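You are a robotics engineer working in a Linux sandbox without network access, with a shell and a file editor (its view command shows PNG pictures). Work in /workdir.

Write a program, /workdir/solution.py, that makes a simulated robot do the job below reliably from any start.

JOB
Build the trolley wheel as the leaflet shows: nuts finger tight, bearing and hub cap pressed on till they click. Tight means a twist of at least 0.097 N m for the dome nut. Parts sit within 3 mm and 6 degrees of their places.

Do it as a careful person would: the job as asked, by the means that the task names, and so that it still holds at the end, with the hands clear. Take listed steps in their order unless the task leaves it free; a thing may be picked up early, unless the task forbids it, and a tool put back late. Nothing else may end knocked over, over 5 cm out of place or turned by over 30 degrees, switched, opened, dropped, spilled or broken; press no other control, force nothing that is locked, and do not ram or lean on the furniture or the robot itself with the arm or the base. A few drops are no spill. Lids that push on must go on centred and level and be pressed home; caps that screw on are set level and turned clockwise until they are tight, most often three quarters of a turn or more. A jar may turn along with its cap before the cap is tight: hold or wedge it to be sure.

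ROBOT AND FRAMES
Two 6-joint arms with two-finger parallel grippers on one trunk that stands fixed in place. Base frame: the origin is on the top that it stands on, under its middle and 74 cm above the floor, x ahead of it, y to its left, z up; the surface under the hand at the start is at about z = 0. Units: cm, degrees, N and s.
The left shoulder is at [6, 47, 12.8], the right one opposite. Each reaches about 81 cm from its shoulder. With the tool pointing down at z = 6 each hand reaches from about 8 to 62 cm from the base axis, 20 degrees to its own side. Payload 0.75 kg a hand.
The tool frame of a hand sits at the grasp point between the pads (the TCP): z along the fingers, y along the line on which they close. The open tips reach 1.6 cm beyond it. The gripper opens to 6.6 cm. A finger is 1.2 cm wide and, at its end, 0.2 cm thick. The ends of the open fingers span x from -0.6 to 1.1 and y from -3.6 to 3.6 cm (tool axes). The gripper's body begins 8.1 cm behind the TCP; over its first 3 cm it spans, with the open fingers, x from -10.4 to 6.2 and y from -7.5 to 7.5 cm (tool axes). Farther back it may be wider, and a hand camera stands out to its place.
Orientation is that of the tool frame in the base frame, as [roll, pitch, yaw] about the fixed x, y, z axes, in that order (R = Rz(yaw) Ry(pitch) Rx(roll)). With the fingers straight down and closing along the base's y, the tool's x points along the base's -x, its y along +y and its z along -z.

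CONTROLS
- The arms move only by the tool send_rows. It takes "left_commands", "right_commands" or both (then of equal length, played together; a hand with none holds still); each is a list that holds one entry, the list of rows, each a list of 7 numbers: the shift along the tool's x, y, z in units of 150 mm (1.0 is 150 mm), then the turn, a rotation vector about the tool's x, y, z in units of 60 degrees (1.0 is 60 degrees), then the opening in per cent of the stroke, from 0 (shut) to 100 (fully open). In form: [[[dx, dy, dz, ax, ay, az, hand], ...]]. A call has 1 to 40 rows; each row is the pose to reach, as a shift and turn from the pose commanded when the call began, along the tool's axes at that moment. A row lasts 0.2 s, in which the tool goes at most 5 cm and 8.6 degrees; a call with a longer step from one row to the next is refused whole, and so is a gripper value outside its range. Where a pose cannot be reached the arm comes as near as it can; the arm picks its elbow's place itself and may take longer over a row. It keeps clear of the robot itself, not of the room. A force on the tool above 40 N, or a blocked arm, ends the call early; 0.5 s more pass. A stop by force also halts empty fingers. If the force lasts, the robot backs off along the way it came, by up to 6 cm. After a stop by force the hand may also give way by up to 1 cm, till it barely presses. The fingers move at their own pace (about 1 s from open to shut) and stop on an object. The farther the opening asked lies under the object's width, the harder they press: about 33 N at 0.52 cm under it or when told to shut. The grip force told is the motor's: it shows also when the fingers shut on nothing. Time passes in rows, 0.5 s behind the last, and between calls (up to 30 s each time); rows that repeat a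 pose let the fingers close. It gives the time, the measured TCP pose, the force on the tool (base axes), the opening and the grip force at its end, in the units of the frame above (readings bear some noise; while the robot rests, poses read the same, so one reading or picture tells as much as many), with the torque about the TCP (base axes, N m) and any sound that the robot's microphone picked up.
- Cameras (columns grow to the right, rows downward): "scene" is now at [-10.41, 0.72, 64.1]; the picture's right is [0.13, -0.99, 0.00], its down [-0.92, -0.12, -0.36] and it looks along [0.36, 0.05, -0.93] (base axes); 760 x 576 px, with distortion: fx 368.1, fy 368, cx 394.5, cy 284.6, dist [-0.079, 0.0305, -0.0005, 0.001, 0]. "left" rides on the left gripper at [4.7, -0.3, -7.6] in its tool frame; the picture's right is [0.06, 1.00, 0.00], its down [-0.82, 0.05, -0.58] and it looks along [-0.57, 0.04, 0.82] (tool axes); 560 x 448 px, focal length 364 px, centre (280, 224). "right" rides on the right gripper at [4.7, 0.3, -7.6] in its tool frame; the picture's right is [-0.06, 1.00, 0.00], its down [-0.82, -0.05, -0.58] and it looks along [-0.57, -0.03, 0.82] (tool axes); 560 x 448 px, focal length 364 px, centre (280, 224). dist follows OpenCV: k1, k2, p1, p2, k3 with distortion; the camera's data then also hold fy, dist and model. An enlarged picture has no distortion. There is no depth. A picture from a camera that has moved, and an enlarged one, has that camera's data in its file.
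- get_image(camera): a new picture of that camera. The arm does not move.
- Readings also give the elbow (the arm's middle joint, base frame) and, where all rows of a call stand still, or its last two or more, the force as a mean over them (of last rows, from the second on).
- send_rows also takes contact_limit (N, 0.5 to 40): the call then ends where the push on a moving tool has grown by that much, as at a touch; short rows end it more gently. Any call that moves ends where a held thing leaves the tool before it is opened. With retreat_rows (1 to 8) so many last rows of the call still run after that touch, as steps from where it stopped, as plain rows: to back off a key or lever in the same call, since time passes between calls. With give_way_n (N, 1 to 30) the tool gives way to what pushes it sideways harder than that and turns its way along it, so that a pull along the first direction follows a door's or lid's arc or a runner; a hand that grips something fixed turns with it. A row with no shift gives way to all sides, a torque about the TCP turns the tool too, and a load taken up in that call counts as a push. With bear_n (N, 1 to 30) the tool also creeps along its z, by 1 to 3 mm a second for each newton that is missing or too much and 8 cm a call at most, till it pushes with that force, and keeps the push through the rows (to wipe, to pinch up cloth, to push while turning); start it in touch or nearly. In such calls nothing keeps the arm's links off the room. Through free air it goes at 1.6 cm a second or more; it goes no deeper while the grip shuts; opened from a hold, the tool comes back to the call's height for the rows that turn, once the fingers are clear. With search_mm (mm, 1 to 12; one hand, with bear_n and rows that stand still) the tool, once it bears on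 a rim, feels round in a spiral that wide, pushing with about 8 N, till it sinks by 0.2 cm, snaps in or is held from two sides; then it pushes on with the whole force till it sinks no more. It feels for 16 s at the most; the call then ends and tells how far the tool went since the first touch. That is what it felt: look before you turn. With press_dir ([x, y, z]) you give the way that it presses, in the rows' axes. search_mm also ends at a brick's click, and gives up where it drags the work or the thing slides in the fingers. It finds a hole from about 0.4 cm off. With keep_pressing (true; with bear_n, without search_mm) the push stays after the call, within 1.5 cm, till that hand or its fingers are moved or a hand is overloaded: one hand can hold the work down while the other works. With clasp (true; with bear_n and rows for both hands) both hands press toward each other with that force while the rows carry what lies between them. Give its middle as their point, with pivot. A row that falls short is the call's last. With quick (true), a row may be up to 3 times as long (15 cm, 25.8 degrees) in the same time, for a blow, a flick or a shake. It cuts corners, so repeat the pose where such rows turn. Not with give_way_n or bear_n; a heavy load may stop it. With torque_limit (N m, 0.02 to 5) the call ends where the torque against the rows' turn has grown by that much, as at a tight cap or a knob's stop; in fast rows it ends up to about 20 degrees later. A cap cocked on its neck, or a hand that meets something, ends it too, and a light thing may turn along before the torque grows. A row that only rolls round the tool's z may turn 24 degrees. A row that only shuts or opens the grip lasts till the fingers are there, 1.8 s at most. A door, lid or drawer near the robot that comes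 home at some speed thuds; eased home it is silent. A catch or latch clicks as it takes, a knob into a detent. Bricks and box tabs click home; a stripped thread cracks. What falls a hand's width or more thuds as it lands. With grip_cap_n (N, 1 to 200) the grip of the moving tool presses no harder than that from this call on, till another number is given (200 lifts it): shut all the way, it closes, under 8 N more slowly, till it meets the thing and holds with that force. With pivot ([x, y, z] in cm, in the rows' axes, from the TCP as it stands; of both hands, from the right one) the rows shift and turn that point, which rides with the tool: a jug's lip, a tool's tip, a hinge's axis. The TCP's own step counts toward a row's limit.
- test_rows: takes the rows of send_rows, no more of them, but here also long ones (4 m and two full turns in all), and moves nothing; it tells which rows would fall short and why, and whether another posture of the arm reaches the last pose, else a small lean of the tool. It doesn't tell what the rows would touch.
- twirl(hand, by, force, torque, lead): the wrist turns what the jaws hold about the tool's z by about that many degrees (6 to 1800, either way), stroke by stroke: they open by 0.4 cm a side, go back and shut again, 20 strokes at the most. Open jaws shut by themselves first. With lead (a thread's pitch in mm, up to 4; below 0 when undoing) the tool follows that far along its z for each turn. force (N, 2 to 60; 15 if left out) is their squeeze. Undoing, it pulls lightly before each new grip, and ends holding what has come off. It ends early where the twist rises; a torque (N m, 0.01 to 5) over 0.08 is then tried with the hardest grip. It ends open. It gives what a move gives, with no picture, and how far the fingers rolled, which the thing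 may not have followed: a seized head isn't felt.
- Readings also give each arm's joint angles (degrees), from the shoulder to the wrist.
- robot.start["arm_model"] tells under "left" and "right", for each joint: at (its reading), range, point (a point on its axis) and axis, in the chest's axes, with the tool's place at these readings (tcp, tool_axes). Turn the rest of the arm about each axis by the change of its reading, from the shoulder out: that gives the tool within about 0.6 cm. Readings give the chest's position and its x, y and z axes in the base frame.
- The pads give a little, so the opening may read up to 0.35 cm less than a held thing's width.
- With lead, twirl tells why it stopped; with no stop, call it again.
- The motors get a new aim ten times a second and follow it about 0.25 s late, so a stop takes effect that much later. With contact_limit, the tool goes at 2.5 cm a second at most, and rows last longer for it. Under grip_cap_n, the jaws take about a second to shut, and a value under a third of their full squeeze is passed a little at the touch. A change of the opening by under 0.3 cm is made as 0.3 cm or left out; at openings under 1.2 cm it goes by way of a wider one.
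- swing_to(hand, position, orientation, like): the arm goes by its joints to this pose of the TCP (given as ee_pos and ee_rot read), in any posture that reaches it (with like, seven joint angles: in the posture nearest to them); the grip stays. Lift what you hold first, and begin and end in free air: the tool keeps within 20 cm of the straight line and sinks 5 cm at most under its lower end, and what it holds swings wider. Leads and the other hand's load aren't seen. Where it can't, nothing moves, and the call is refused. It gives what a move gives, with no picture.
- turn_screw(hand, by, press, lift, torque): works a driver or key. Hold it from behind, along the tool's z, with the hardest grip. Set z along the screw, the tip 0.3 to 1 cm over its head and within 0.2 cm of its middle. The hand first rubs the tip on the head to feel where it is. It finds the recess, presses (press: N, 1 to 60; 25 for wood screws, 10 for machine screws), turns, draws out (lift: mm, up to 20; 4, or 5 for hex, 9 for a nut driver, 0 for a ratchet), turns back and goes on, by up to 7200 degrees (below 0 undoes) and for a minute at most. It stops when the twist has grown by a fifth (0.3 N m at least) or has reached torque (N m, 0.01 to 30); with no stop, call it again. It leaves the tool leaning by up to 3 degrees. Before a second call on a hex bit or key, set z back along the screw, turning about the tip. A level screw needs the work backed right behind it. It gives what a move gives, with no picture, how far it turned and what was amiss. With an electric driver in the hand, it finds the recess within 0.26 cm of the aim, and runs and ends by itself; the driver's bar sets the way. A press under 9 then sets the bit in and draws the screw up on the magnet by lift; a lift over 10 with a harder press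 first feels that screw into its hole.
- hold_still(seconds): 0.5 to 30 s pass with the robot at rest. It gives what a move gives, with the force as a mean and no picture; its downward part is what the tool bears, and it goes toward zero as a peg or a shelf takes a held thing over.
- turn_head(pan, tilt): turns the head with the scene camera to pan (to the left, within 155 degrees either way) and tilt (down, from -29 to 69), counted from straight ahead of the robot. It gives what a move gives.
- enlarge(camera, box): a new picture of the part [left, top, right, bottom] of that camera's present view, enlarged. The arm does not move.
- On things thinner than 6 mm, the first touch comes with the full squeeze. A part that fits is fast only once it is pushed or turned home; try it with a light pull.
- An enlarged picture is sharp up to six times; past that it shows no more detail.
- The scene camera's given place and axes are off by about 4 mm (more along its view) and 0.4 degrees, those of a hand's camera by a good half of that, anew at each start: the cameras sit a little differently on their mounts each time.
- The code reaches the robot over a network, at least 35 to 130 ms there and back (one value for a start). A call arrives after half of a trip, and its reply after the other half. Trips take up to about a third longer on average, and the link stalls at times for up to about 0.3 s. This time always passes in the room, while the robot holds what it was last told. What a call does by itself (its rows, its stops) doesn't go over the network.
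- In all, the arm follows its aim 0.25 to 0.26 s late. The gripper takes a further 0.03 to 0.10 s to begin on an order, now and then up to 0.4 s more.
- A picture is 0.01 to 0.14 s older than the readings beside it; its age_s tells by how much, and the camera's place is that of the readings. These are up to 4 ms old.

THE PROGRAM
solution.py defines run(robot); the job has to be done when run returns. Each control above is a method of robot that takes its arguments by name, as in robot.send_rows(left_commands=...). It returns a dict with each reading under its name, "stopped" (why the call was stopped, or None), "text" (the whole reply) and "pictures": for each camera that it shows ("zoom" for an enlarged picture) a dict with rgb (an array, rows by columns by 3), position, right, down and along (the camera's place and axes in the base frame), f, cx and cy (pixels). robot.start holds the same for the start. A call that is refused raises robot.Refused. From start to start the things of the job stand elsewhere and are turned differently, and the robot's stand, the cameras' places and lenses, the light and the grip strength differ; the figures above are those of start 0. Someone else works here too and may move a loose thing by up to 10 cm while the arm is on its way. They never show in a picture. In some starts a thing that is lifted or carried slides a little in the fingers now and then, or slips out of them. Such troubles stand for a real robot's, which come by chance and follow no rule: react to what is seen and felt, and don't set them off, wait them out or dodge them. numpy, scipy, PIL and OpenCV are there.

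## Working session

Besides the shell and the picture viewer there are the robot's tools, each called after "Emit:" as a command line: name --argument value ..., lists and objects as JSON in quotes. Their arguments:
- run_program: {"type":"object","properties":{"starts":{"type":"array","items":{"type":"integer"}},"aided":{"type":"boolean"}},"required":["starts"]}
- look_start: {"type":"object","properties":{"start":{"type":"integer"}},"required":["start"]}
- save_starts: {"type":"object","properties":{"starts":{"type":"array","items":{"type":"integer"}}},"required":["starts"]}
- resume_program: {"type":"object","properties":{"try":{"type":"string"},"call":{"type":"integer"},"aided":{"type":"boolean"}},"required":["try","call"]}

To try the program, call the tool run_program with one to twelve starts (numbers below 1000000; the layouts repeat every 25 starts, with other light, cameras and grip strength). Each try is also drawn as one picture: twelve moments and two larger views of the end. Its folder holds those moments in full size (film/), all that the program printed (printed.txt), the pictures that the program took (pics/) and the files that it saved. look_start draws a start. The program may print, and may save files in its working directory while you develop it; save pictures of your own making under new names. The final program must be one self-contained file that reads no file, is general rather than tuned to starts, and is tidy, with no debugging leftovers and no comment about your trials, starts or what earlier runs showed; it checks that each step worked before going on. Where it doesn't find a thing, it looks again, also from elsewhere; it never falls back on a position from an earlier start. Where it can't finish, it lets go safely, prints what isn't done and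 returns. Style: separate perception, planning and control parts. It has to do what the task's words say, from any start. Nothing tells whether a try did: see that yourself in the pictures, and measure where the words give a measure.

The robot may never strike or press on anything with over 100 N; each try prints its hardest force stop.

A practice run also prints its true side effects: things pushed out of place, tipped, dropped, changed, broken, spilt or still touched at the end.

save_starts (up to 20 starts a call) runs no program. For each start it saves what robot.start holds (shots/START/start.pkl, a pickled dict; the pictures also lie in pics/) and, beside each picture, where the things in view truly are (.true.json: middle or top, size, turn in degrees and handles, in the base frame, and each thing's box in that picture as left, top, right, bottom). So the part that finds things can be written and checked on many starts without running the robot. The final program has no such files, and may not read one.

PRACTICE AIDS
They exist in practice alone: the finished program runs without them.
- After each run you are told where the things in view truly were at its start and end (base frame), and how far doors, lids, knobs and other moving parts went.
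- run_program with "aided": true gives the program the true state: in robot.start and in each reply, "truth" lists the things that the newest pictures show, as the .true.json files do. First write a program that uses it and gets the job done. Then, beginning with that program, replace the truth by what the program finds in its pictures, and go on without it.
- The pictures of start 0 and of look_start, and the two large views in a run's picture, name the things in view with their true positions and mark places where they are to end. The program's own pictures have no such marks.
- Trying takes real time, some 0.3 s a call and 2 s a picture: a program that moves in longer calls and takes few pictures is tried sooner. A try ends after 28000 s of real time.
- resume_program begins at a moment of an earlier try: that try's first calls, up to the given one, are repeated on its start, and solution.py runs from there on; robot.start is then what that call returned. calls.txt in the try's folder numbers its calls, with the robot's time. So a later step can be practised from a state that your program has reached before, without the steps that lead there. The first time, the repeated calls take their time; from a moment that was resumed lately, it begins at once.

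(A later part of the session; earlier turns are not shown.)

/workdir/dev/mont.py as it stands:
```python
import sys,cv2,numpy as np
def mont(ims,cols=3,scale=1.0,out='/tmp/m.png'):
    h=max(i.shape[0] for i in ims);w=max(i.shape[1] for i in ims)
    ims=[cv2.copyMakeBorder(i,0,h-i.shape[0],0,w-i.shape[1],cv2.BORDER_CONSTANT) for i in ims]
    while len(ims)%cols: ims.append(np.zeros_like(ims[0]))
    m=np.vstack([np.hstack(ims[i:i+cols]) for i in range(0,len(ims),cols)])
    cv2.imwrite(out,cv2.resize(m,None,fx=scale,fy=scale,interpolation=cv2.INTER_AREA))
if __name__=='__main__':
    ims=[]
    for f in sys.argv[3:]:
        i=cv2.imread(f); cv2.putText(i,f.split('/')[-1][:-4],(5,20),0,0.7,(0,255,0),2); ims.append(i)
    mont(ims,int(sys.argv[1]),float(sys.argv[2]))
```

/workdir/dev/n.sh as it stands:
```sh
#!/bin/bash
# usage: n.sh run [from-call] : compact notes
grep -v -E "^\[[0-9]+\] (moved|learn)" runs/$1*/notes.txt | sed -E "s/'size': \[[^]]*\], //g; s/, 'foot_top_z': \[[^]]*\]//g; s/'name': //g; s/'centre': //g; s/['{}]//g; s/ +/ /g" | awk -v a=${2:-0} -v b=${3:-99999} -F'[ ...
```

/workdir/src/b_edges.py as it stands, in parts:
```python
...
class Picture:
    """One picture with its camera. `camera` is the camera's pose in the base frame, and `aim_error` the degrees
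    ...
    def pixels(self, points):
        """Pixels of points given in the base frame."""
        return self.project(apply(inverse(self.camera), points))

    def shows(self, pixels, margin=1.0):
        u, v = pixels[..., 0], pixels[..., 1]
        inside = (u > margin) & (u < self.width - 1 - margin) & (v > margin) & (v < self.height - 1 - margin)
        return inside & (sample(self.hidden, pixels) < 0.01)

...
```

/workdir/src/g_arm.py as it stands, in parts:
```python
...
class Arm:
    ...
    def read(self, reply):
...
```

Emit:
run_program --starts '[212,200,15,19,203,301,302,304,305,306,308,309]' --aided true

```text
start 212: the program ran to its end; ended at 1195 s after 873 calls; force stops 0; side effects: none; picture: runs/055_start212/film.png
truly, at the start (base frame, cm): studded rim half middle [20.5, -4.1, 3.0], turned -41.0 degrees; trolley tyre middle [23.6, 22.3, 2.5], turned -104.0 degrees; outer rim half middle [23.8, -22.7, 2.0], turned -51.0 degrees; spacer tube middle [20.5, -37.2, 3.4], turned -62.0 degrees; wheel bearing middle [2.7, -9.7, 0.4], turned -111.0 degrees; hub cap middle [5.3, -21.4, 0.7], turned -83.0 degrees; leaflet middle [49.4, 1.6, 13.3], turned -85.0 degrees; peg block middle [20.5, -37.2, 1.2], turned -62.0 degrees
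truly, at the end (base frame, cm): studded rim half middle [20.4, -4.6, 3.0], turned -44.0 degrees; trolley tyre middle [20.4, -4.6, 2.6], turned -177.0 degrees; outer rim half middle [20.4, -4.5, 4.6], turned -44.0 degrees; spacer tube middle [20.4, -4.6, 3.3], turned 6.0 degrees; dome nut middle [17.6, -1.9, 6.1], turned 154.0 degrees; dome nut middle [17.7, -7.4, 6.1], turned 180.0 degrees; dome nut middle [23.1, -1.8, 6.1], turned 64.0 degrees; dome nut middle [23.2, -7.3, 6.1], turned 18.0 degrees; wheel bearing middle [20.4, -4.5, 6.2], turned -95.0 degrees; hub cap middle [20.4, -4.5, 6.2], turned -83.0 degrees; peg block middle [20.5, -37.2, 1.2], turned -62.0 degrees
The wheel is built.

start 200: the program ran to its end; ended at 1159 s after 814 calls; force stops 0; side effects: none; picture: runs/055_start200/film.png
truly, at the start (base frame, cm): studded rim half middle [14.0, -4.4, 3.0], turned -72.0 degrees; trolley tyre middle [15.8, 26.0, 2.5], turned -75.0 degrees; outer rim half middle [26.3, -23.2, 2.0], turned -21.0 degrees; spacer tube middle [20.7, -36.3, 3.4], turned -108.0 degrees; dome nut middle [3.8, -25.2, 0.9], turned -83.0 degrees; peg block middle [20.7, -36.3, 1.2], turned -108.0 degrees
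truly, at the end (base frame, cm): studded rim half middle [16.0, -5.6, 3.0], turned -70.0 degrees; trolley tyre middle [16.0, -5.6, 2.6], turned -36.0 degrees; outer rim half middle [16.0, -5.6, 4.6], turned 20.0 degrees; spacer tube middle [16.0, -5.6, 3.3], turned -84.0 degrees; dome nut middle [14.7, -2.0, 6.1], turned 101.0 degrees; dome nut middle [17.3, -9.3, 6.1], turned 21.0 degrees; dome nut middle [12.3, -6.9, 6.1], turned 54.0 degrees; dome nut middle [19.7, -4.3, 6.1], turned -29.0 degrees; wheel bearing middle [16.0, -5.6, 6.2], turned -121.0 degrees; hub cap middle [16.0, -5.6, 6.2], turned -120.0 degrees; peg block middle [20.7, -36.3, 1.2], turned -108.0 degrees
The wheel is built.

start 15: the program ran to its end; ended at 1238 s after 865 calls; force stops 0; side effects: none; picture: runs/055_start15/film.png
truly, at the start (base frame, cm): studded rim half middle [18.4, -0.5, 3.0], turned -67.0 degrees; trolley tyre middle [25.0, 29.4, 2.5], turned -88.0 degrees; outer rim half middle [22.5, -22.2, 2.0], turned -18.0 degrees; spacer tube middle [32.5, -35.5, 3.4], turned -64.0 degrees; dome nut middle [12.7, -16.0, 0.9], turned -108.0 degrees; dome nut middle [4.7, -17.9, 0.9], turned -87.0 degrees; dome nut middle [3.4, -14.3, 0.9], turned -101.0 degrees; dome nut middle [9.2, -24.4, 0.9], turned -129.0 degrees; wheel bearing middle [5.4, -7.2, 0.4], turned -56.0 degrees; peg block middle [32.5, -35.5, 1.2], turned -64.0 degrees
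truly, at the end (base frame, cm): studded rim half middle [18.0, -1.0, 3.0], turned -67.0 degrees; trolley tyre middle [18.0, -1.0, 2.6], turned 165.0 degrees; outer rim half middle [18.0, -1.1, 4.6], turned 23.0 degrees; spacer tube middle [18.0, -1.0, 3.3], turned 45.0 degrees; dome nut middle [14.4, -2.6, 6.1], turned 41.0 degrees; dome nut middle [16.5, 2.5, 6.1], turned 42.0 degrees; dome nut middle [19.5, -4.6, 6.1], turned -130.0 degrees; dome nut middle [21.6, 0.5, 6.1], turned -40.0 degrees; wheel bearing middle [18.0, -1.1, 6.2], turned -72.0 degrees; hub cap middle [18.0, -1.1, 6.2], turned -106.0 degrees; peg block middle [32.5, -35.6, 1.2], turned -64.0 degrees; leaflet middle [44.9, -8.0, 13.3], turned -90.0 degrees
The wheel is built.

start 19: the program ran to its end; ended at 1034 s after 731 calls; force stops 0; side effects: none; picture: runs/055_start19/film.png
truly, at the start (base frame, cm): studded rim half middle [15.4, 4.2, 3.0], turned -57.0 degrees; trolley tyre middle [12.4, 24.9, 2.5], turned -95.0 degrees; outer rim half middle [32.5, -21.7, 2.0], turned -33.0 degrees; spacer tube middle [19.5, -28.4, 3.4], turned -115.0 degrees; dome nut middle [12.1, -19.1, 0.9], turned -71.0 degrees; dome nut middle [-0.3, -9.3, 0.9], turned -107.0 degrees; dome nut middle [0.7, -25.7, 0.9], turned -79.0 degrees; dome nut middle [3.4, -22.1, 0.9], turned -59.0 degrees; wheel bearing middle [16.5, -20.4, 0.4], turned -87.0 degrees; hub cap middle [0.0, -16.8, 0.7], turned -58.0 degrees; peg block middle [19.5, -28.4, 1.2], turned -115.0 degrees
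truly, at the end (base frame, cm): studded rim half middle [16.3, 2.5, 3.0], turned -59.0 degrees; trolley tyre middle [16.3, 2.6, 2.6], turned -141.0 degrees; outer rim half middle [16.3, 2.5, 4.6], turned -59.0 degrees; spacer tube middle [16.3, 2.5, 3.3], turned -95.0 degrees; dome nut middle [12.9, 0.5, 6.1], turned 113.0 degrees; dome nut middle [18.3, -0.8, 6.1], turned 83.0 degrees; dome nut middle [19.6, 4.5, 6.1], turned -11.0 degrees; dome nut middle [14.3, 5.9, 6.1], turned 152.0 degrees; wheel bearing middle [16.3, 2.5, 6.2], turned -78.0 degrees; hub cap middle [16.3, 2.5, 6.2], turned -83.0 degrees; peg block middle [19.5, -28.4, 1.2], turned -115.0 degrees
The wheel is built.

start 203: the program ran to its end; ended at 1252 s after 833 calls; force stops 1, the hardest at 40 N; side effects: none; picture: runs/055_start203/film.png
truly, at the start (base frame, cm): studded rim half middle [22.0, -2.0, 3.0], turned -26.0 degrees; trolley tyre middle [23.3, 24.4, 2.5], turned -89.0 degrees; outer rim half middle [24.9, -20.1, 2.0], turned -52.0 degrees; spacer tube middle [26.5, -37.5, 3.4], turned -84.0 degrees; dome nut middle [4.2, -8.8, 0.9], turned -51.0 degrees; dome nut middle [5.3, -16.0, 0.9], turned -96.0 degrees; dome nut middle [7.1, -25.9, 0.9], turned -90.0 degrees; dome nut middle [11.8, -35.3, 0.9], turned -53.0 degrees; wheel bearing middle [9.4, -8.7, 0.4], turned -58.0 degrees; hub cap middle [12.8, -26.5, 0.7], turned -106.0 degrees; peg block middle [26.5, -37.5, 1.2], turned -84.0 degrees; leaflet middle [49.7, 10.4, 13.3], turned -97.0 degrees
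truly, at the end (base frame, cm): studded rim half middle [20.3, -1.3, 3.0], turned -31.0 degrees; trolley tyre middle [20.4, -1.4, 2.6], turned 169.0 degrees; outer rim half middle [20.3, -1.3, 4.6], turned -32.0 degrees; spacer tube middle [20.3, -1.4, 3.3], turned -6.0 degrees; dome nut middle [22.4, 2.0, 6.1], turned 134.0 degrees; dome nut middle [17.0, 0.7, 6.1], turned 47.0 degrees; dome nut middle [23.7, -3.4, 6.1], turned 17.0 degrees; dome nut middle [18.3, -4.7, 6.1], turned 105.0 degrees; wheel bearing middle [20.3, -1.3, 6.2], turned -3.0 degrees; hub cap middle [20.3, -1.3, 6.3], turned -78.0 degrees; peg block middle [26.5, -37.5, 1.2], turned -84.0 degrees; leaflet middle [49.7, 10.4, 13.3], turned -97.0 degrees
The wheel is built.

start 301: the program ran to its end; ended at 1205 s after 800 calls; force stops 0; side effects: none; picture: runs/055_start301/film.png
truly, at the start (base frame, cm): studded rim half middle [14.8, 3.1, 3.0], turned 141.0 degrees; trolley tyre middle [8.6, -23.6, 2.5], turned 92.0 degrees; outer rim half middle [3.9, 21.3, 2.0], turned 127.0 degrees; spacer tube middle [17.8, 37.0, 3.4], turned 102.0 degrees; dome nut middle [27.5, 14.3, 0.9], turned 126.0 degrees; dome nut middle [24.8, 20.5, 0.9], turned 67.0 degrees; dome nut middle [20.8, 24.5, 0.9], turned 123.0 degrees; dome nut middle [31.7, 24.9, 0.9], turned 113.0 degrees; wheel bearing middle [16.9, 14.7, 0.4], turned 89.0 degrees; hub cap middle [23.9, 29.2, 0.7], turned 86.0 degrees; peg block middle [17.8, 37.0, 1.2], turned 102.0 degrees
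truly, at the end (base frame, cm): studded rim half middle [17.3, 1.7, 3.0], turned 138.0 degrees; trolley tyre middle [17.4, 1.7, 2.6], turned 116.0 degrees; outer rim half middle [17.3, 1.7, 4.6], turned 138.0 degrees; spacer tube middle [17.3, 1.6, 3.3], turned 55.0 degrees; dome nut middle [14.7, -1.2, 6.1], turned -177.0 degrees; dome nut middle [14.4, 4.3, 6.1], turned 79.0 degrees; dome nut middle [19.9, 4.6, 6.1], turned -100.0 degrees; dome nut middle [20.2, -0.9, 6.1], turned -86.0 degrees; wheel bearing middle [17.3, 1.7, 6.2], turned 72.0 degrees; hub cap middle [17.3, 1.7, 6.2], turned 44.0 degrees; peg block middle [17.8, 37.0, 1.2], turned 102.0 degrees
The wheel is built.

start 302: the program ran to its end; ended at 1858 s after 1514 calls; force stops 0; side effects: none; picture: runs/055_start302/film.png
truly, at the start (base frame, cm): studded rim half middle [19.0, -0.1, 3.0], turned -24.0 degrees; trolley tyre middle [22.9, 27.3, 2.5], turned -119.0 degrees; outer rim half middle [25.8, -22.7, 2.0], turned -44.0 degrees; spacer tube middle [34.9, -36.5, 3.4], turned -58.0 degrees; dome nut middle [6.6, -20.7, 0.9], turned -61.0 degrees; dome nut middle [0.1, -19.3, 0.9], turned -58.0 degrees; dome nut middle [7.4, -15.0, 0.9], turned -110.0 degrees; dome nut middle [2.5, -32.2, 0.9], turned -90.0 degrees; wheel bearing middle [2.4, -9.7, 0.4], turned -87.0 degrees; hub cap middle [13.1, -28.6, 0.7], turned -87.0 degrees; peg block middle [34.9, -36.5, 1.2], turned -58.0 degrees
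truly, at the end (base frame, cm): studded rim half middle [18.6, -0.6, 3.0], turned -25.0 degrees; trolley tyre middle [18.6, -0.6, 2.6], turned 143.0 degrees; outer rim half middle [18.6, -0.6, 4.6], turned -25.0 degrees; spacer tube middle [18.5, -0.6, 3.3], turned 74.0 degrees; dome nut middle [15.0, 1.0, 6.1], turned 178.0 degrees; dome nut middle [20.2, 2.9, 6.1], turned 21.0 degrees; dome nut middle [16.9, -4.2, 6.0], turned 125.0 degrees; dome nut middle [22.1, -2.3, 6.1], turned -70.0 degrees; wheel bearing middle [19.5, -3.6, 6.2], turned -115.0 degrees; hub cap middle [13.1, -28.6, 0.7], turned -87.0 degrees; peg block middle [34.9, -36.5, 1.2], turned -58.0 degrees
Stopped: no bearing was found. Not done: the bearing, the hub cap.

start 304: the program ran to its end; ended at 1054 s after 717 calls; force stops 0; side effects: none; picture: runs/055_start304/film.png
truly, at the start (base frame, cm): studded rim half middle [18.1, 5.9, 3.0], turned 162.0 degrees; trolley tyre middle [21.6, -22.6, 2.5], turned 126.0 degrees; outer rim half middle [7.2, 25.2, 2.0], turned 169.0 degrees; spacer tube middle [19.7, 42.3, 3.4], turned 109.0 degrees; dome nut middle [34.2, 18.9, 0.9], turned 113.0 degrees; dome nut middle [28.6, 30.8, 0.9], turned 91.0 degrees; dome nut middle [30.2, 19.1, 0.9], turned 103.0 degrees; dome nut middle [34.7, 25.4, 0.9], turned 109.0 degrees; wheel bearing middle [17.5, 27.1, 0.4], turned 81.0 degrees; hub cap middle [29.3, 36.5, 0.7], turned 95.0 degrees; peg block middle [19.7, 42.3, 1.2], turned 109.0 degrees
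truly, at the end (base frame, cm): studded rim half middle [18.2, 6.6, 3.0], turned 156.0 degrees; trolley tyre middle [18.1, 6.6, 2.6], turned 106.0 degrees; outer rim half middle [18.2, 6.6, 4.6], turned 157.0 degrees; spacer tube middle [18.1, 6.6, 3.3], turned 58.0 degrees; dome nut middle [19.7, 10.2, 6.1], turned -25.0 degrees; dome nut middle [14.6, 8.2, 6.1], turned -127.0 degrees; dome nut middle [16.6, 3.0, 6.1], turned -152.0 degrees; dome nut middle [21.7, 5.0, 6.1], turned -111.0 degrees; wheel bearing middle [18.2, 6.6, 6.2], turned 73.0 degrees; hub cap middle [18.2, 6.6, 6.2], turned -7.0 degrees; peg block middle [19.7, 42.3, 1.2], turned 109.0 degrees
The wheel is built.

start 305: the program ran to its end; ended at 1259 s after 915 calls; force stops 0; side effects: none; picture: runs/055_start305/film.png
truly, at the start (base frame, cm): studded rim half middle [13.8, -10.4, 3.0], turned -37.0 degrees; trolley tyre middle [22.4, 18.7, 2.5], turned -68.0 degrees; outer rim half middle [25.3, -32.4, 2.0], turned -64.0 degrees; spacer tube middle [28.2, -45.2, 3.4], turned -105.0 degrees; dome nut middle [1.8, -14.5, 0.9], turned -84.0 degrees; dome nut middle [12.1, -31.4, 0.9], turned -108.0 degrees; dome nut middle [9.1, -22.7, 0.9], turned -100.0 degrees; dome nut middle [8.2, -28.1, 0.9], turned -74.0 degrees; wheel bearing middle [13.2, -26.5, 0.4], turned -108.0 degrees; hub cap middle [2.3, -25.6, 0.7], turned -96.0 degrees; peg block middle [28.2, -45.2, 1.2], turned -105.0 degrees; leaflet middle [50.5, -12.4, 13.3], turned -86.0 degrees
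truly, at the end (base frame, cm): studded rim half middle [15.3, -9.4, 3.0], turned -35.0 degrees; trolley tyre middle [15.4, -9.3, 2.6], turned -14.0 degrees; outer rim half middle [15.4, -9.4, 4.6], turned -34.0 degrees; spacer tube middle [15.3, -9.4, 3.3], turned -12.0 degrees; dome nut middle [12.1, -7.2, 6.1], turned 44.0 degrees; dome nut middle [17.6, -6.2, 6.1], turned 28.0 degrees; dome nut middle [13.1, -12.6, 6.1], turned 43.0 degrees; dome nut middle [18.5, -11.6, 6.1], turned -64.0 degrees; wheel bearing middle [15.4, -9.4, 6.2], turned -80.0 degrees; hub cap middle [15.4, -9.4, 6.2], turned -110.0 degrees; peg block middle [28.2, -45.2, 1.2], turned -105.0 degrees; leaflet middle [50.5, -12.4, 13.3], turned -86.0 degrees
The wheel is built.

start 306: the program ran to its end; ended at 1306 s after 931 calls; force stops 0; side effects: none; picture: runs/055_start306/film.png
truly, at the start (base frame, cm): studded rim half middle [14.9, 1.1, 3.0], turned -30.0 degrees; trolley tyre middle [12.1, 26.6, 2.5], turned -112.0 degrees; outer rim half middle [22.8, -22.8, 2.0], turned -70.0 degrees; spacer tube middle [29.7, -35.7, 3.4], turned -68.0 degrees; dome nut middle [2.2, -11.9, 0.9], turned -110.0 degrees; dome nut middle [-0.2, -8.6, 0.9], turned -106.0 degrees; dome nut middle [1.8, -20.5, 0.9], turned -69.0 degrees; dome nut middle [11.3, -22.1, 0.9], turned -105.0 degrees; wheel bearing middle [10.8, -13.2, 0.4], turned -60.0 degrees; hub cap middle [2.9, -26.1, 0.7], turned -85.0 degrees; peg block middle [29.7, -35.7, 1.2], turned -68.0 degrees; leaflet middle [44.9, 10.9, 13.3], turned -84.0 degrees
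truly, at the end (base frame, cm): studded rim half middle [15.8, 0.7, 3.0], turned -31.0 degrees; trolley tyre middle [15.9, 0.7, 2.6], turned -133.0 degrees; outer rim half middle [15.8, 0.7, 4.6], turned -31.0 degrees; spacer tube middle [15.8, 0.8, 3.3], turned 74.0 degrees; dome nut middle [17.8, 4.1, 6.1], turned 16.0 degrees; dome nut middle [13.8, -2.6, 6.1], turned 166.0 degrees; dome nut middle [12.5, 2.7, 6.1], turned 69.0 degrees; dome nut middle [19.2, -1.3, 6.1], turned -62.0 degrees; wheel bearing middle [15.8, 0.7, 6.2], turned -20.0 degrees; hub cap middle [15.8, 0.7, 6.2], turned -83.0 degrees; peg block middle [29.7, -35.7, 1.2], turned -68.0 degrees; leaflet middle [44.9, 10.9, 13.3], turned -84.0 degrees
The wheel is built.

start 308: the program ran to its end; ended at 1036 s after 724 calls; force stops 0; side effects: none; picture: runs/055_start308/film.png
truly, at the start (base frame, cm): studded rim half middle [15.4, -2.2, 3.0], turned -34.0 degrees; trolley tyre middle [19.4, 21.8, 2.5], turned -91.0 degrees; outer rim half middle [23.6, -20.8, 2.0], turned -75.0 degrees; spacer tube middle [20.5, -35.7, 3.4], turned -103.0 degrees; dome nut middle [7.0, -18.8, 0.9], turned -106.0 degrees; dome nut middle [2.1, -13.6, 0.9], turned -115.0 degrees; dome nut middle [11.1, -20.4, 0.9], turned -81.0 degrees; dome nut middle [2.5, -30.6, 0.9], turned -128.0 degrees; wheel bearing middle [0.9, -9.4, 0.4], turned -80.0 degrees; hub cap middle [7.7, -32.4, 0.7], turned -74.0 degrees; leaflet middle [47.3, -8.1, 13.3], turned -76.0 degrees; peg block middle [20.5, -35.7, 1.2], turned -103.0 degrees
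truly, at the end (base frame, cm): studded rim half middle [15.4, -3.0, 3.0], turned -37.0 degrees; trolley tyre middle [15.4, -3.0, 2.6], turned -134.0 degrees; outer rim half middle [15.4, -3.0, 4.6], turned -36.0 degrees; spacer tube middle [15.4, -3.0, 3.3], turned -46.0 degrees; dome nut middle [12.3, -0.6, 6.1], turned 45.0 degrees; dome nut middle [17.7, 0.2, 6.1], turned 30.0 degrees; dome nut middle [13.1, -6.1, 6.1], turned 100.0 degrees; dome nut middle [18.5, -5.3, 6.1], turned -33.0 degrees; wheel bearing middle [15.4, -3.0, 6.2], turned -88.0 degrees; hub cap middle [15.4, -3.0, 6.2], turned -57.0 degrees; peg block middle [20.5, -35.7, 1.2], turned -103.0 degrees; leaflet middle [47.3, -8.1, 13.3], turned -76.0 degrees
The wheel is built.

start 309: the program ran to its end; ended at 1017 s after 690 calls; force stops 0; side effects: none; picture: runs/055_start309/film.png
truly, at the start (base frame, cm): studded rim half middle [18.7, -4.0, 3.0], turned -30.0 degrees; trolley tyre middle [15.0, 26.6, 2.5], turned -64.0 degrees; outer rim half middle [28.3, -22.3, 2.0], turned -32.0 degrees; spacer tube middle [30.5, -34.7, 3.4], turned -90.0 degrees; dome nut middle [9.9, -22.5, 0.9], turned -93.0 degrees; dome nut middle [7.0, -25.7, 0.9], turned -90.0 degrees; dome nut middle [2.2, -26.8, 0.9], turned -70.0 degrees; dome nut middle [3.3, -16.8, 0.9], turned -57.0 degrees; wheel bearing middle [7.9, -15.5, 0.4], turned -75.0 degrees; hub cap middle [12.0, -30.9, 0.7], turned -108.0 degrees; peg block middle [30.5, -34.7, 1.2], turned -90.0 degrees; leaflet middle [47.8, 13.9, 13.3], turned -94.0 degrees
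truly, at the end (base frame, cm): studded rim half middle [17.8, -5.1, 3.0], turned -32.0 degrees; trolley tyre middle [17.9, -5.1, 2.6], turned -90.0 degrees; outer rim half middle [17.9, -5.1, 4.6], turned -32.0 degrees; spacer tube middle [17.8, -5.1, 3.3], turned 44.0 degrees; dome nut middle [14.5, -3.1, 6.1], turned 49.0 degrees; dome nut middle [15.7, -8.4, 6.1], turned 117.0 degrees; dome nut middle [21.1, -7.2, 6.1], turned 15.0 degrees; dome nut middle [19.9, -1.8, 6.1], turned 32.0 degrees; wheel bearing middle [17.9, -5.1, 6.2], turned -59.0 degrees; hub cap middle [17.9, -5.1, 6.2], turned -74.0 degrees; peg block middle [30.4, -34.8, 1.2], turned -90.0 degrees; leaflet middle [47.8, 13.9, 13.3], turned -94.0 degrees
The wheel is built.
```

```bash
cd /workdir; grep -H FAILURE runs/055_*/notes.txt | sed 's/runs.055_//; s/.notes.txt//' | cut -c1-150; dev/n.sh 055_start302 | awk '/===== the bearing/{p=1} p' | grep -v -E "chose|spotted" | head -70 | cut -c1-200
```

```text
start200:[136] FAILURE the tyre is no longer where it was
start203:[67] FAILURE the tyre is no longer where it was
start203:[301] FAILURE the right arm was stopped: stopped in row 4 (right hand): the force on the tool passed its limit at 40 N (the readings are from
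start301:[487] FAILURE the dome nut is no longer where it was
start302:[51] FAILURE the tyre is no longer where it was
start302:[687] FAILURE the right arm was stopped: stopped in row 7 (right hand): the held thing left the tool; the commanded pose is now the measured 
start302:[852] FAILURE no bearing was found
start302:[1015] FAILURE no bearing was found
start302:[1178] FAILURE no bearing was found
start302:[1343] FAILURE no bearing was found
start302:[1508] FAILURE no bearing was found
start305:[556] FAILURE the dome nut has slid in the fingers
start305:[811] FAILURE the hub cap is no longer where it was
start306:[111] FAILURE the outer half is no longer where it was
start306:[785] FAILURE the bearing lay cocked on the hub
start308:[236] FAILURE the dome nut is no longer where it was
[660] ===== the bearing
[663] locate bearing 0.71 97 [ 3.23 -9.61 -0.14] -0.0 0.03
[668] locate bearing 0.88 119 [ 3.22 -9.65 -0.06] 0.0 0.02
[682] grabbed bearing [0.25 0. 1.84] 2.48
[687] TEXT send_rows [stopped in row 7 (right hand): the held thing left the tool; the commanded pose is now the measured one]
[687] force [2.4, 8.8, 3.9] [[ 1.45 -4.26 7.1 0.14 -3.62 -16.05]
 [ 1.13 -3.58 5.76 0.13 -2.95 -13.1 ]
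 [ 0.82 -2.89 4.38 0.12 -2.28 -10.16]
 [ 0.51 -2.18 2.98 0.11 -1.58 -7.21]
 [ 0.21 -1.45 1.54 0.11 -0.87 -4.27]
 [ -0.09 -0.71 0.07 0.1 -0.14 -1.33]
 [ -0.38 0.05 -1.44 0.09 0.6 1.61]
 [ -0.67 0.84 -2.99 0.09 1.37 4.56]]
[687] FAILURE the right arm was stopped: stopped in row 7 (right hand): the held thing left the tool; the commanded pose is now the measured one
[852] FAILURE no bearing was found
[1015] FAILURE no bearing was found
[1178] FAILURE no bearing was found
[1343] FAILURE no bearing was found
[1508] FAILURE no bearing was found
[1514] real 2953.24 cpu 109.35 MB 496
```

```bash
cd /workdir && ls runs/055_start302/pics | wc -l; ls runs/055_start302/pics | tail -5; ls runs/055_start302/film; sed -n 684,712p runs/055_start302/calls.txt | cut -c1-150; W=220 dev/n.sh 055_start203 280 330 | head -50
```

```text
1392
992_zoom.png
998_left.json
998_left.png
999_zoom.json
999_zoom.png
00_0s.png
01_46s.png
02_103s.png
03_211s.png
04_329s.png
05_506s.png
06_696s.png
07_861s.png
08_1060s.png
09_1389s.png
10_1555s.png
11_1858s.png
684 1071.4 s test_rows
685 1076.2 s send_rows
686 1080.8 s send_rows
687 1083.2 s send_rows
688 1084.4 s hold_still
689 1085.4 s send_rows
690 1087.5 s send_rows
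691 1092.2 s send_rows
692 1095.5 s send_rows
693 1095.6 s get_image
694 1095.8 s enlarge
695 1096.0 s enlarge
696 1096.1 s enlarge
697 1096.3 s enlarge
698 1096.4 s enlarge
699 1096.6 s enlarge
700 1096.8 s enlarge
701 1096.9 s enlarge
702 1097.1 s enlarge
703 1097.3 s enlarge
704 1097.5 s enlarge
705 1097.6 s enlarge
706 1097.8 s enlarge
707 1098.0 s enlarge
708 1098.2 s enlarge
709 1098.4 s enlarge
710 1100.3 s test_rows
711 1105.0 s send_rows
712 1106.5 s send_rows
[281] locate held dome nut 0.56 15 [ 0. 0.01 -0.01 0.02 0. 0. ]
[282] locate wheel 0.89 153 [20. -0.99 0. ] -28.01 0.24
[290] refine 0.91 117 [ 0.05 -0.14 -0.07 0.14 0.04 0.04]
[291] locate held dome nut 0.52 14 [ 0.1 0.01 0.08 -0. 0. 0. ]
[291] hover miss [-0.03 -0.2 -0.15] [-0.04 0.05 -0.28] (true, array([0.01, 0.29, 7.2 ]), 5)
[298] refine 0.92 118 [-0. 0.01 -0. 0.13 0.02 0.08]
[299] locate held dome nut 0.78 21 [ 0.1 -0. 0.07 0.01 0. 0. ]
[299] hover miss [-0.02 -0. 0.07] [-0.18 0.06 -0.08] (true, array([0.01, 0.09, 7. ]), 5)
[300] TEXT send_rows [stopped in row 4 (right hand): the force on the tool passed its limit at 40 N (the readings are from after the stop); the commanded pose is now the measured one]
[300] force [0.9, 2.1, 1.4] [[-0.09 -0.29 -0.09 0.03 -0.22 0.22]
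 [-0.08 -0.2 -0. 0.03 -0.35 0.24]
 [-0.06 -0.1 0.07 0.04 -0.47 0.27]
 [-0.05 -0. 0.15 0.04 -0.59 0.29]
 [-0.05 -0. 0.15 0.04 -0.59 0.29]]
[301] FAILURE the right arm was stopped: stopped in row 4 (right hand): the force on the tool passed its limit at 40 N (the readings are from after the stop); the commanded pose is now the measured one
[306] chose 1.53 [ 11.98 -14.09 1.71] -0.01 0.17
[320] chose 0.01 [ 12.02 -15.4 10. ] 0.49 0.0
[323] locate lying dome nut 0.32 21 [ 11.62 -14.03 -0.11] -176.48 0.0
[324] locate dome nut 0.7 57 [ 12.01 -13.97 -0.04] 19.95 0.03
[325] chose 0.0 [ 12.01 -13.99 1.85] 0.29 0.0
[327] locate dome nut 0.67 55 [ 12. -14.01 0.03] 80.09 0.12
```

```bash
cd /workdir && python3 - <<'E'
exec(open('/workdir/dev/lib.py').read())
import json
ims=[]
for f in sorted(glob.glob('runs/055_start302/pics/[678]??_zoom.json')):
    n=int(f.split('/')[-1][:3])
    if n<693 or n>850: continue
    d=json.load(open(f)); d['rgb']=cv2.imread(f[:-4]+'png')[...,::-1]; p=Picture(d)
    u=p.pixels(np.array([19.5,-3.6,6.2]))
    if p.shows(u[None],60)[0]:
        ims.append(cv2.getRectSubPix(d['rgb'][...,::-1].copy(),(280,280),tuple(map(float,u)))); print(n,end=' ')
mont(ims[:8],4)
E
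```

```text
700 713 714 757 774 807 819 
```

View /tmp/m.png

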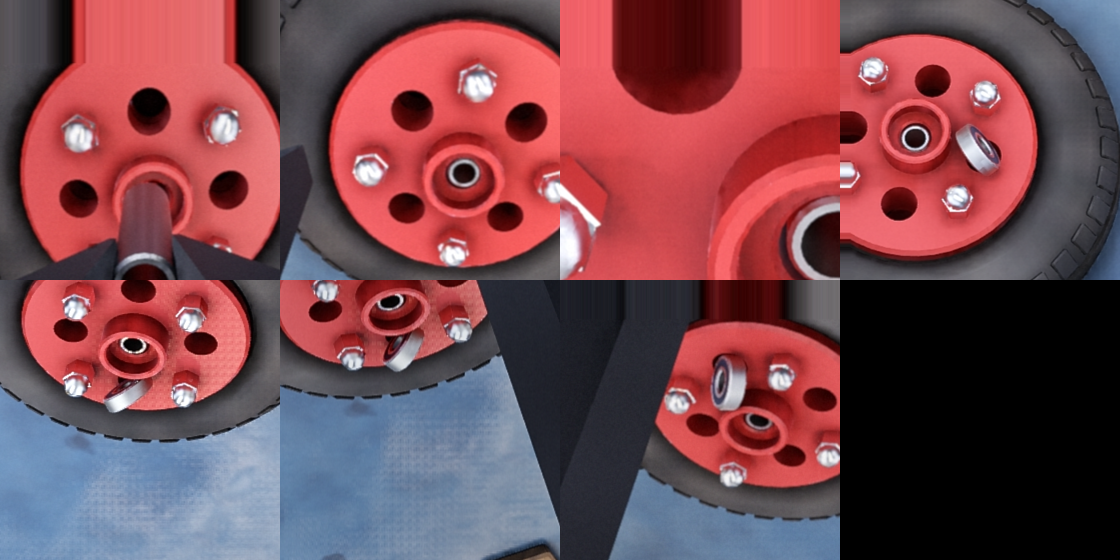

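```bash
cd /workdir && for r in 028 031 036 040 051 055 033 034; do n=$(ls -d runs/${r}_* | wc -l); echo "run $r ($n)"; for d in runs/${r}_*; do [ -f $d/notes.txt ] && awk -v d=$(basename $d) '/grabbed/{g=$0; n=0} /moved/{m=$0} /TEXT.*left the tool/{print "  ",d,substr(g,1,30),"|",substr($0,1,50),"|",substr(m,1,45)}' $d/notes.txt; done; done; cat runs/0{31,36,40,51,55}_*/notes.txt | grep FAILURE | sed -E 's/^\[[0-9]+\] FAILURE //; s/(left|right)//g; s/row [0-9]+//' | cut -c1-90 | sort | uniq -c | sort -rn
```

```text
run 028 (12)
   028_start25 [79] grabbed tyre [ 0.34 -7.42 | [86] TEXT send_rows {} ['stopped in row 7 (left ha | [83] moved right [ 11.15 -25.06  24.65] [0.11
run 031 (12)
run 036 (12)
   036_start209 [84] grabbed outer half [0.31  | [85] TEXT send_rows {} ['stopped in row 8 (right h | [83] moved right [ 28.33 -22.4    4.56] [0.01
   036_start209 [584] grabbed bearing [0.29 0. | [621] TEXT send_rows {} ['stopped in row 13 (right | [615] moved right [18.46 -4.57 11.25] [-0.01 
run 040 (4)
   040_start22 [56] grabbed tyre [ 0.29 -7.42 | [63] TEXT send_rows {} ['stopped in row 5 (left ha | [60] moved right [ 14.2  -17.58  24.5 ] [0.01
run 051 (12)
   051_start218 [553] grabbed bearing [0.34 0. | [556] TEXT send_rows {} ['heard: thud', 'stopped i | [554] moved right [  9.67 -19.19   4.94] [ 0.
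run 055 (12)
   055_start302 [682] grabbed bearing [0.25 0. | [687] TEXT send_rows {} ['stopped in row 7 (right  | [683] moved right [  3.25 -10.04   4.67] [-0.
run 033 (12)
   033_start153 [58] grabbed tyre [ 0.33 -7.42 | [59] TEXT send_rows {} ['stopped in row 8 (left ha | [57] moved left [25.83 31.74  4.  ] [ 0.01 -0
   033_start155 [76] grabbed tyre [ 0.27 -7.42 | [83] TEXT send_rows {} ['stopped in row 6 (left ha | [80] moved right [ 10.35 -30.71  24.31] [ 0.0
run 034 (12)
   034_start176 [97] grabbed tyre [0.31 7.42 3 | [98] TEXT send_rows {} ['stopped in row 8 (right h | [96] moved right [ 15.54 -21.23   3.91] [ 0.0
     12 a pose is out of the  arm's reach
     11 the bearing lay cocked on the hub
      9 the dome nut is no longer where it was
      8 the dome nut has slid in the fingers
      8 the  hand has no room there
      5 the tyre is no longer where it was
      5 the  arm was stopped: stopped in  ( hand): the held thing  the tool; the commanded pose is
      5 no spacer tube was found
      5 no bearing was found
      1 the tyre does not show in the hand
      1 the tyre does not go down over the studded half
      1 the spacer tube is not on the hub
      1 the outer half is no longer where it was
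      1 the outer half does not go down over the studs
      1 the hub cap is no longer where it was
      1 the  arm was stopped: stopped in  ( hand): the force on the tool passed its limit at 40 N 
```

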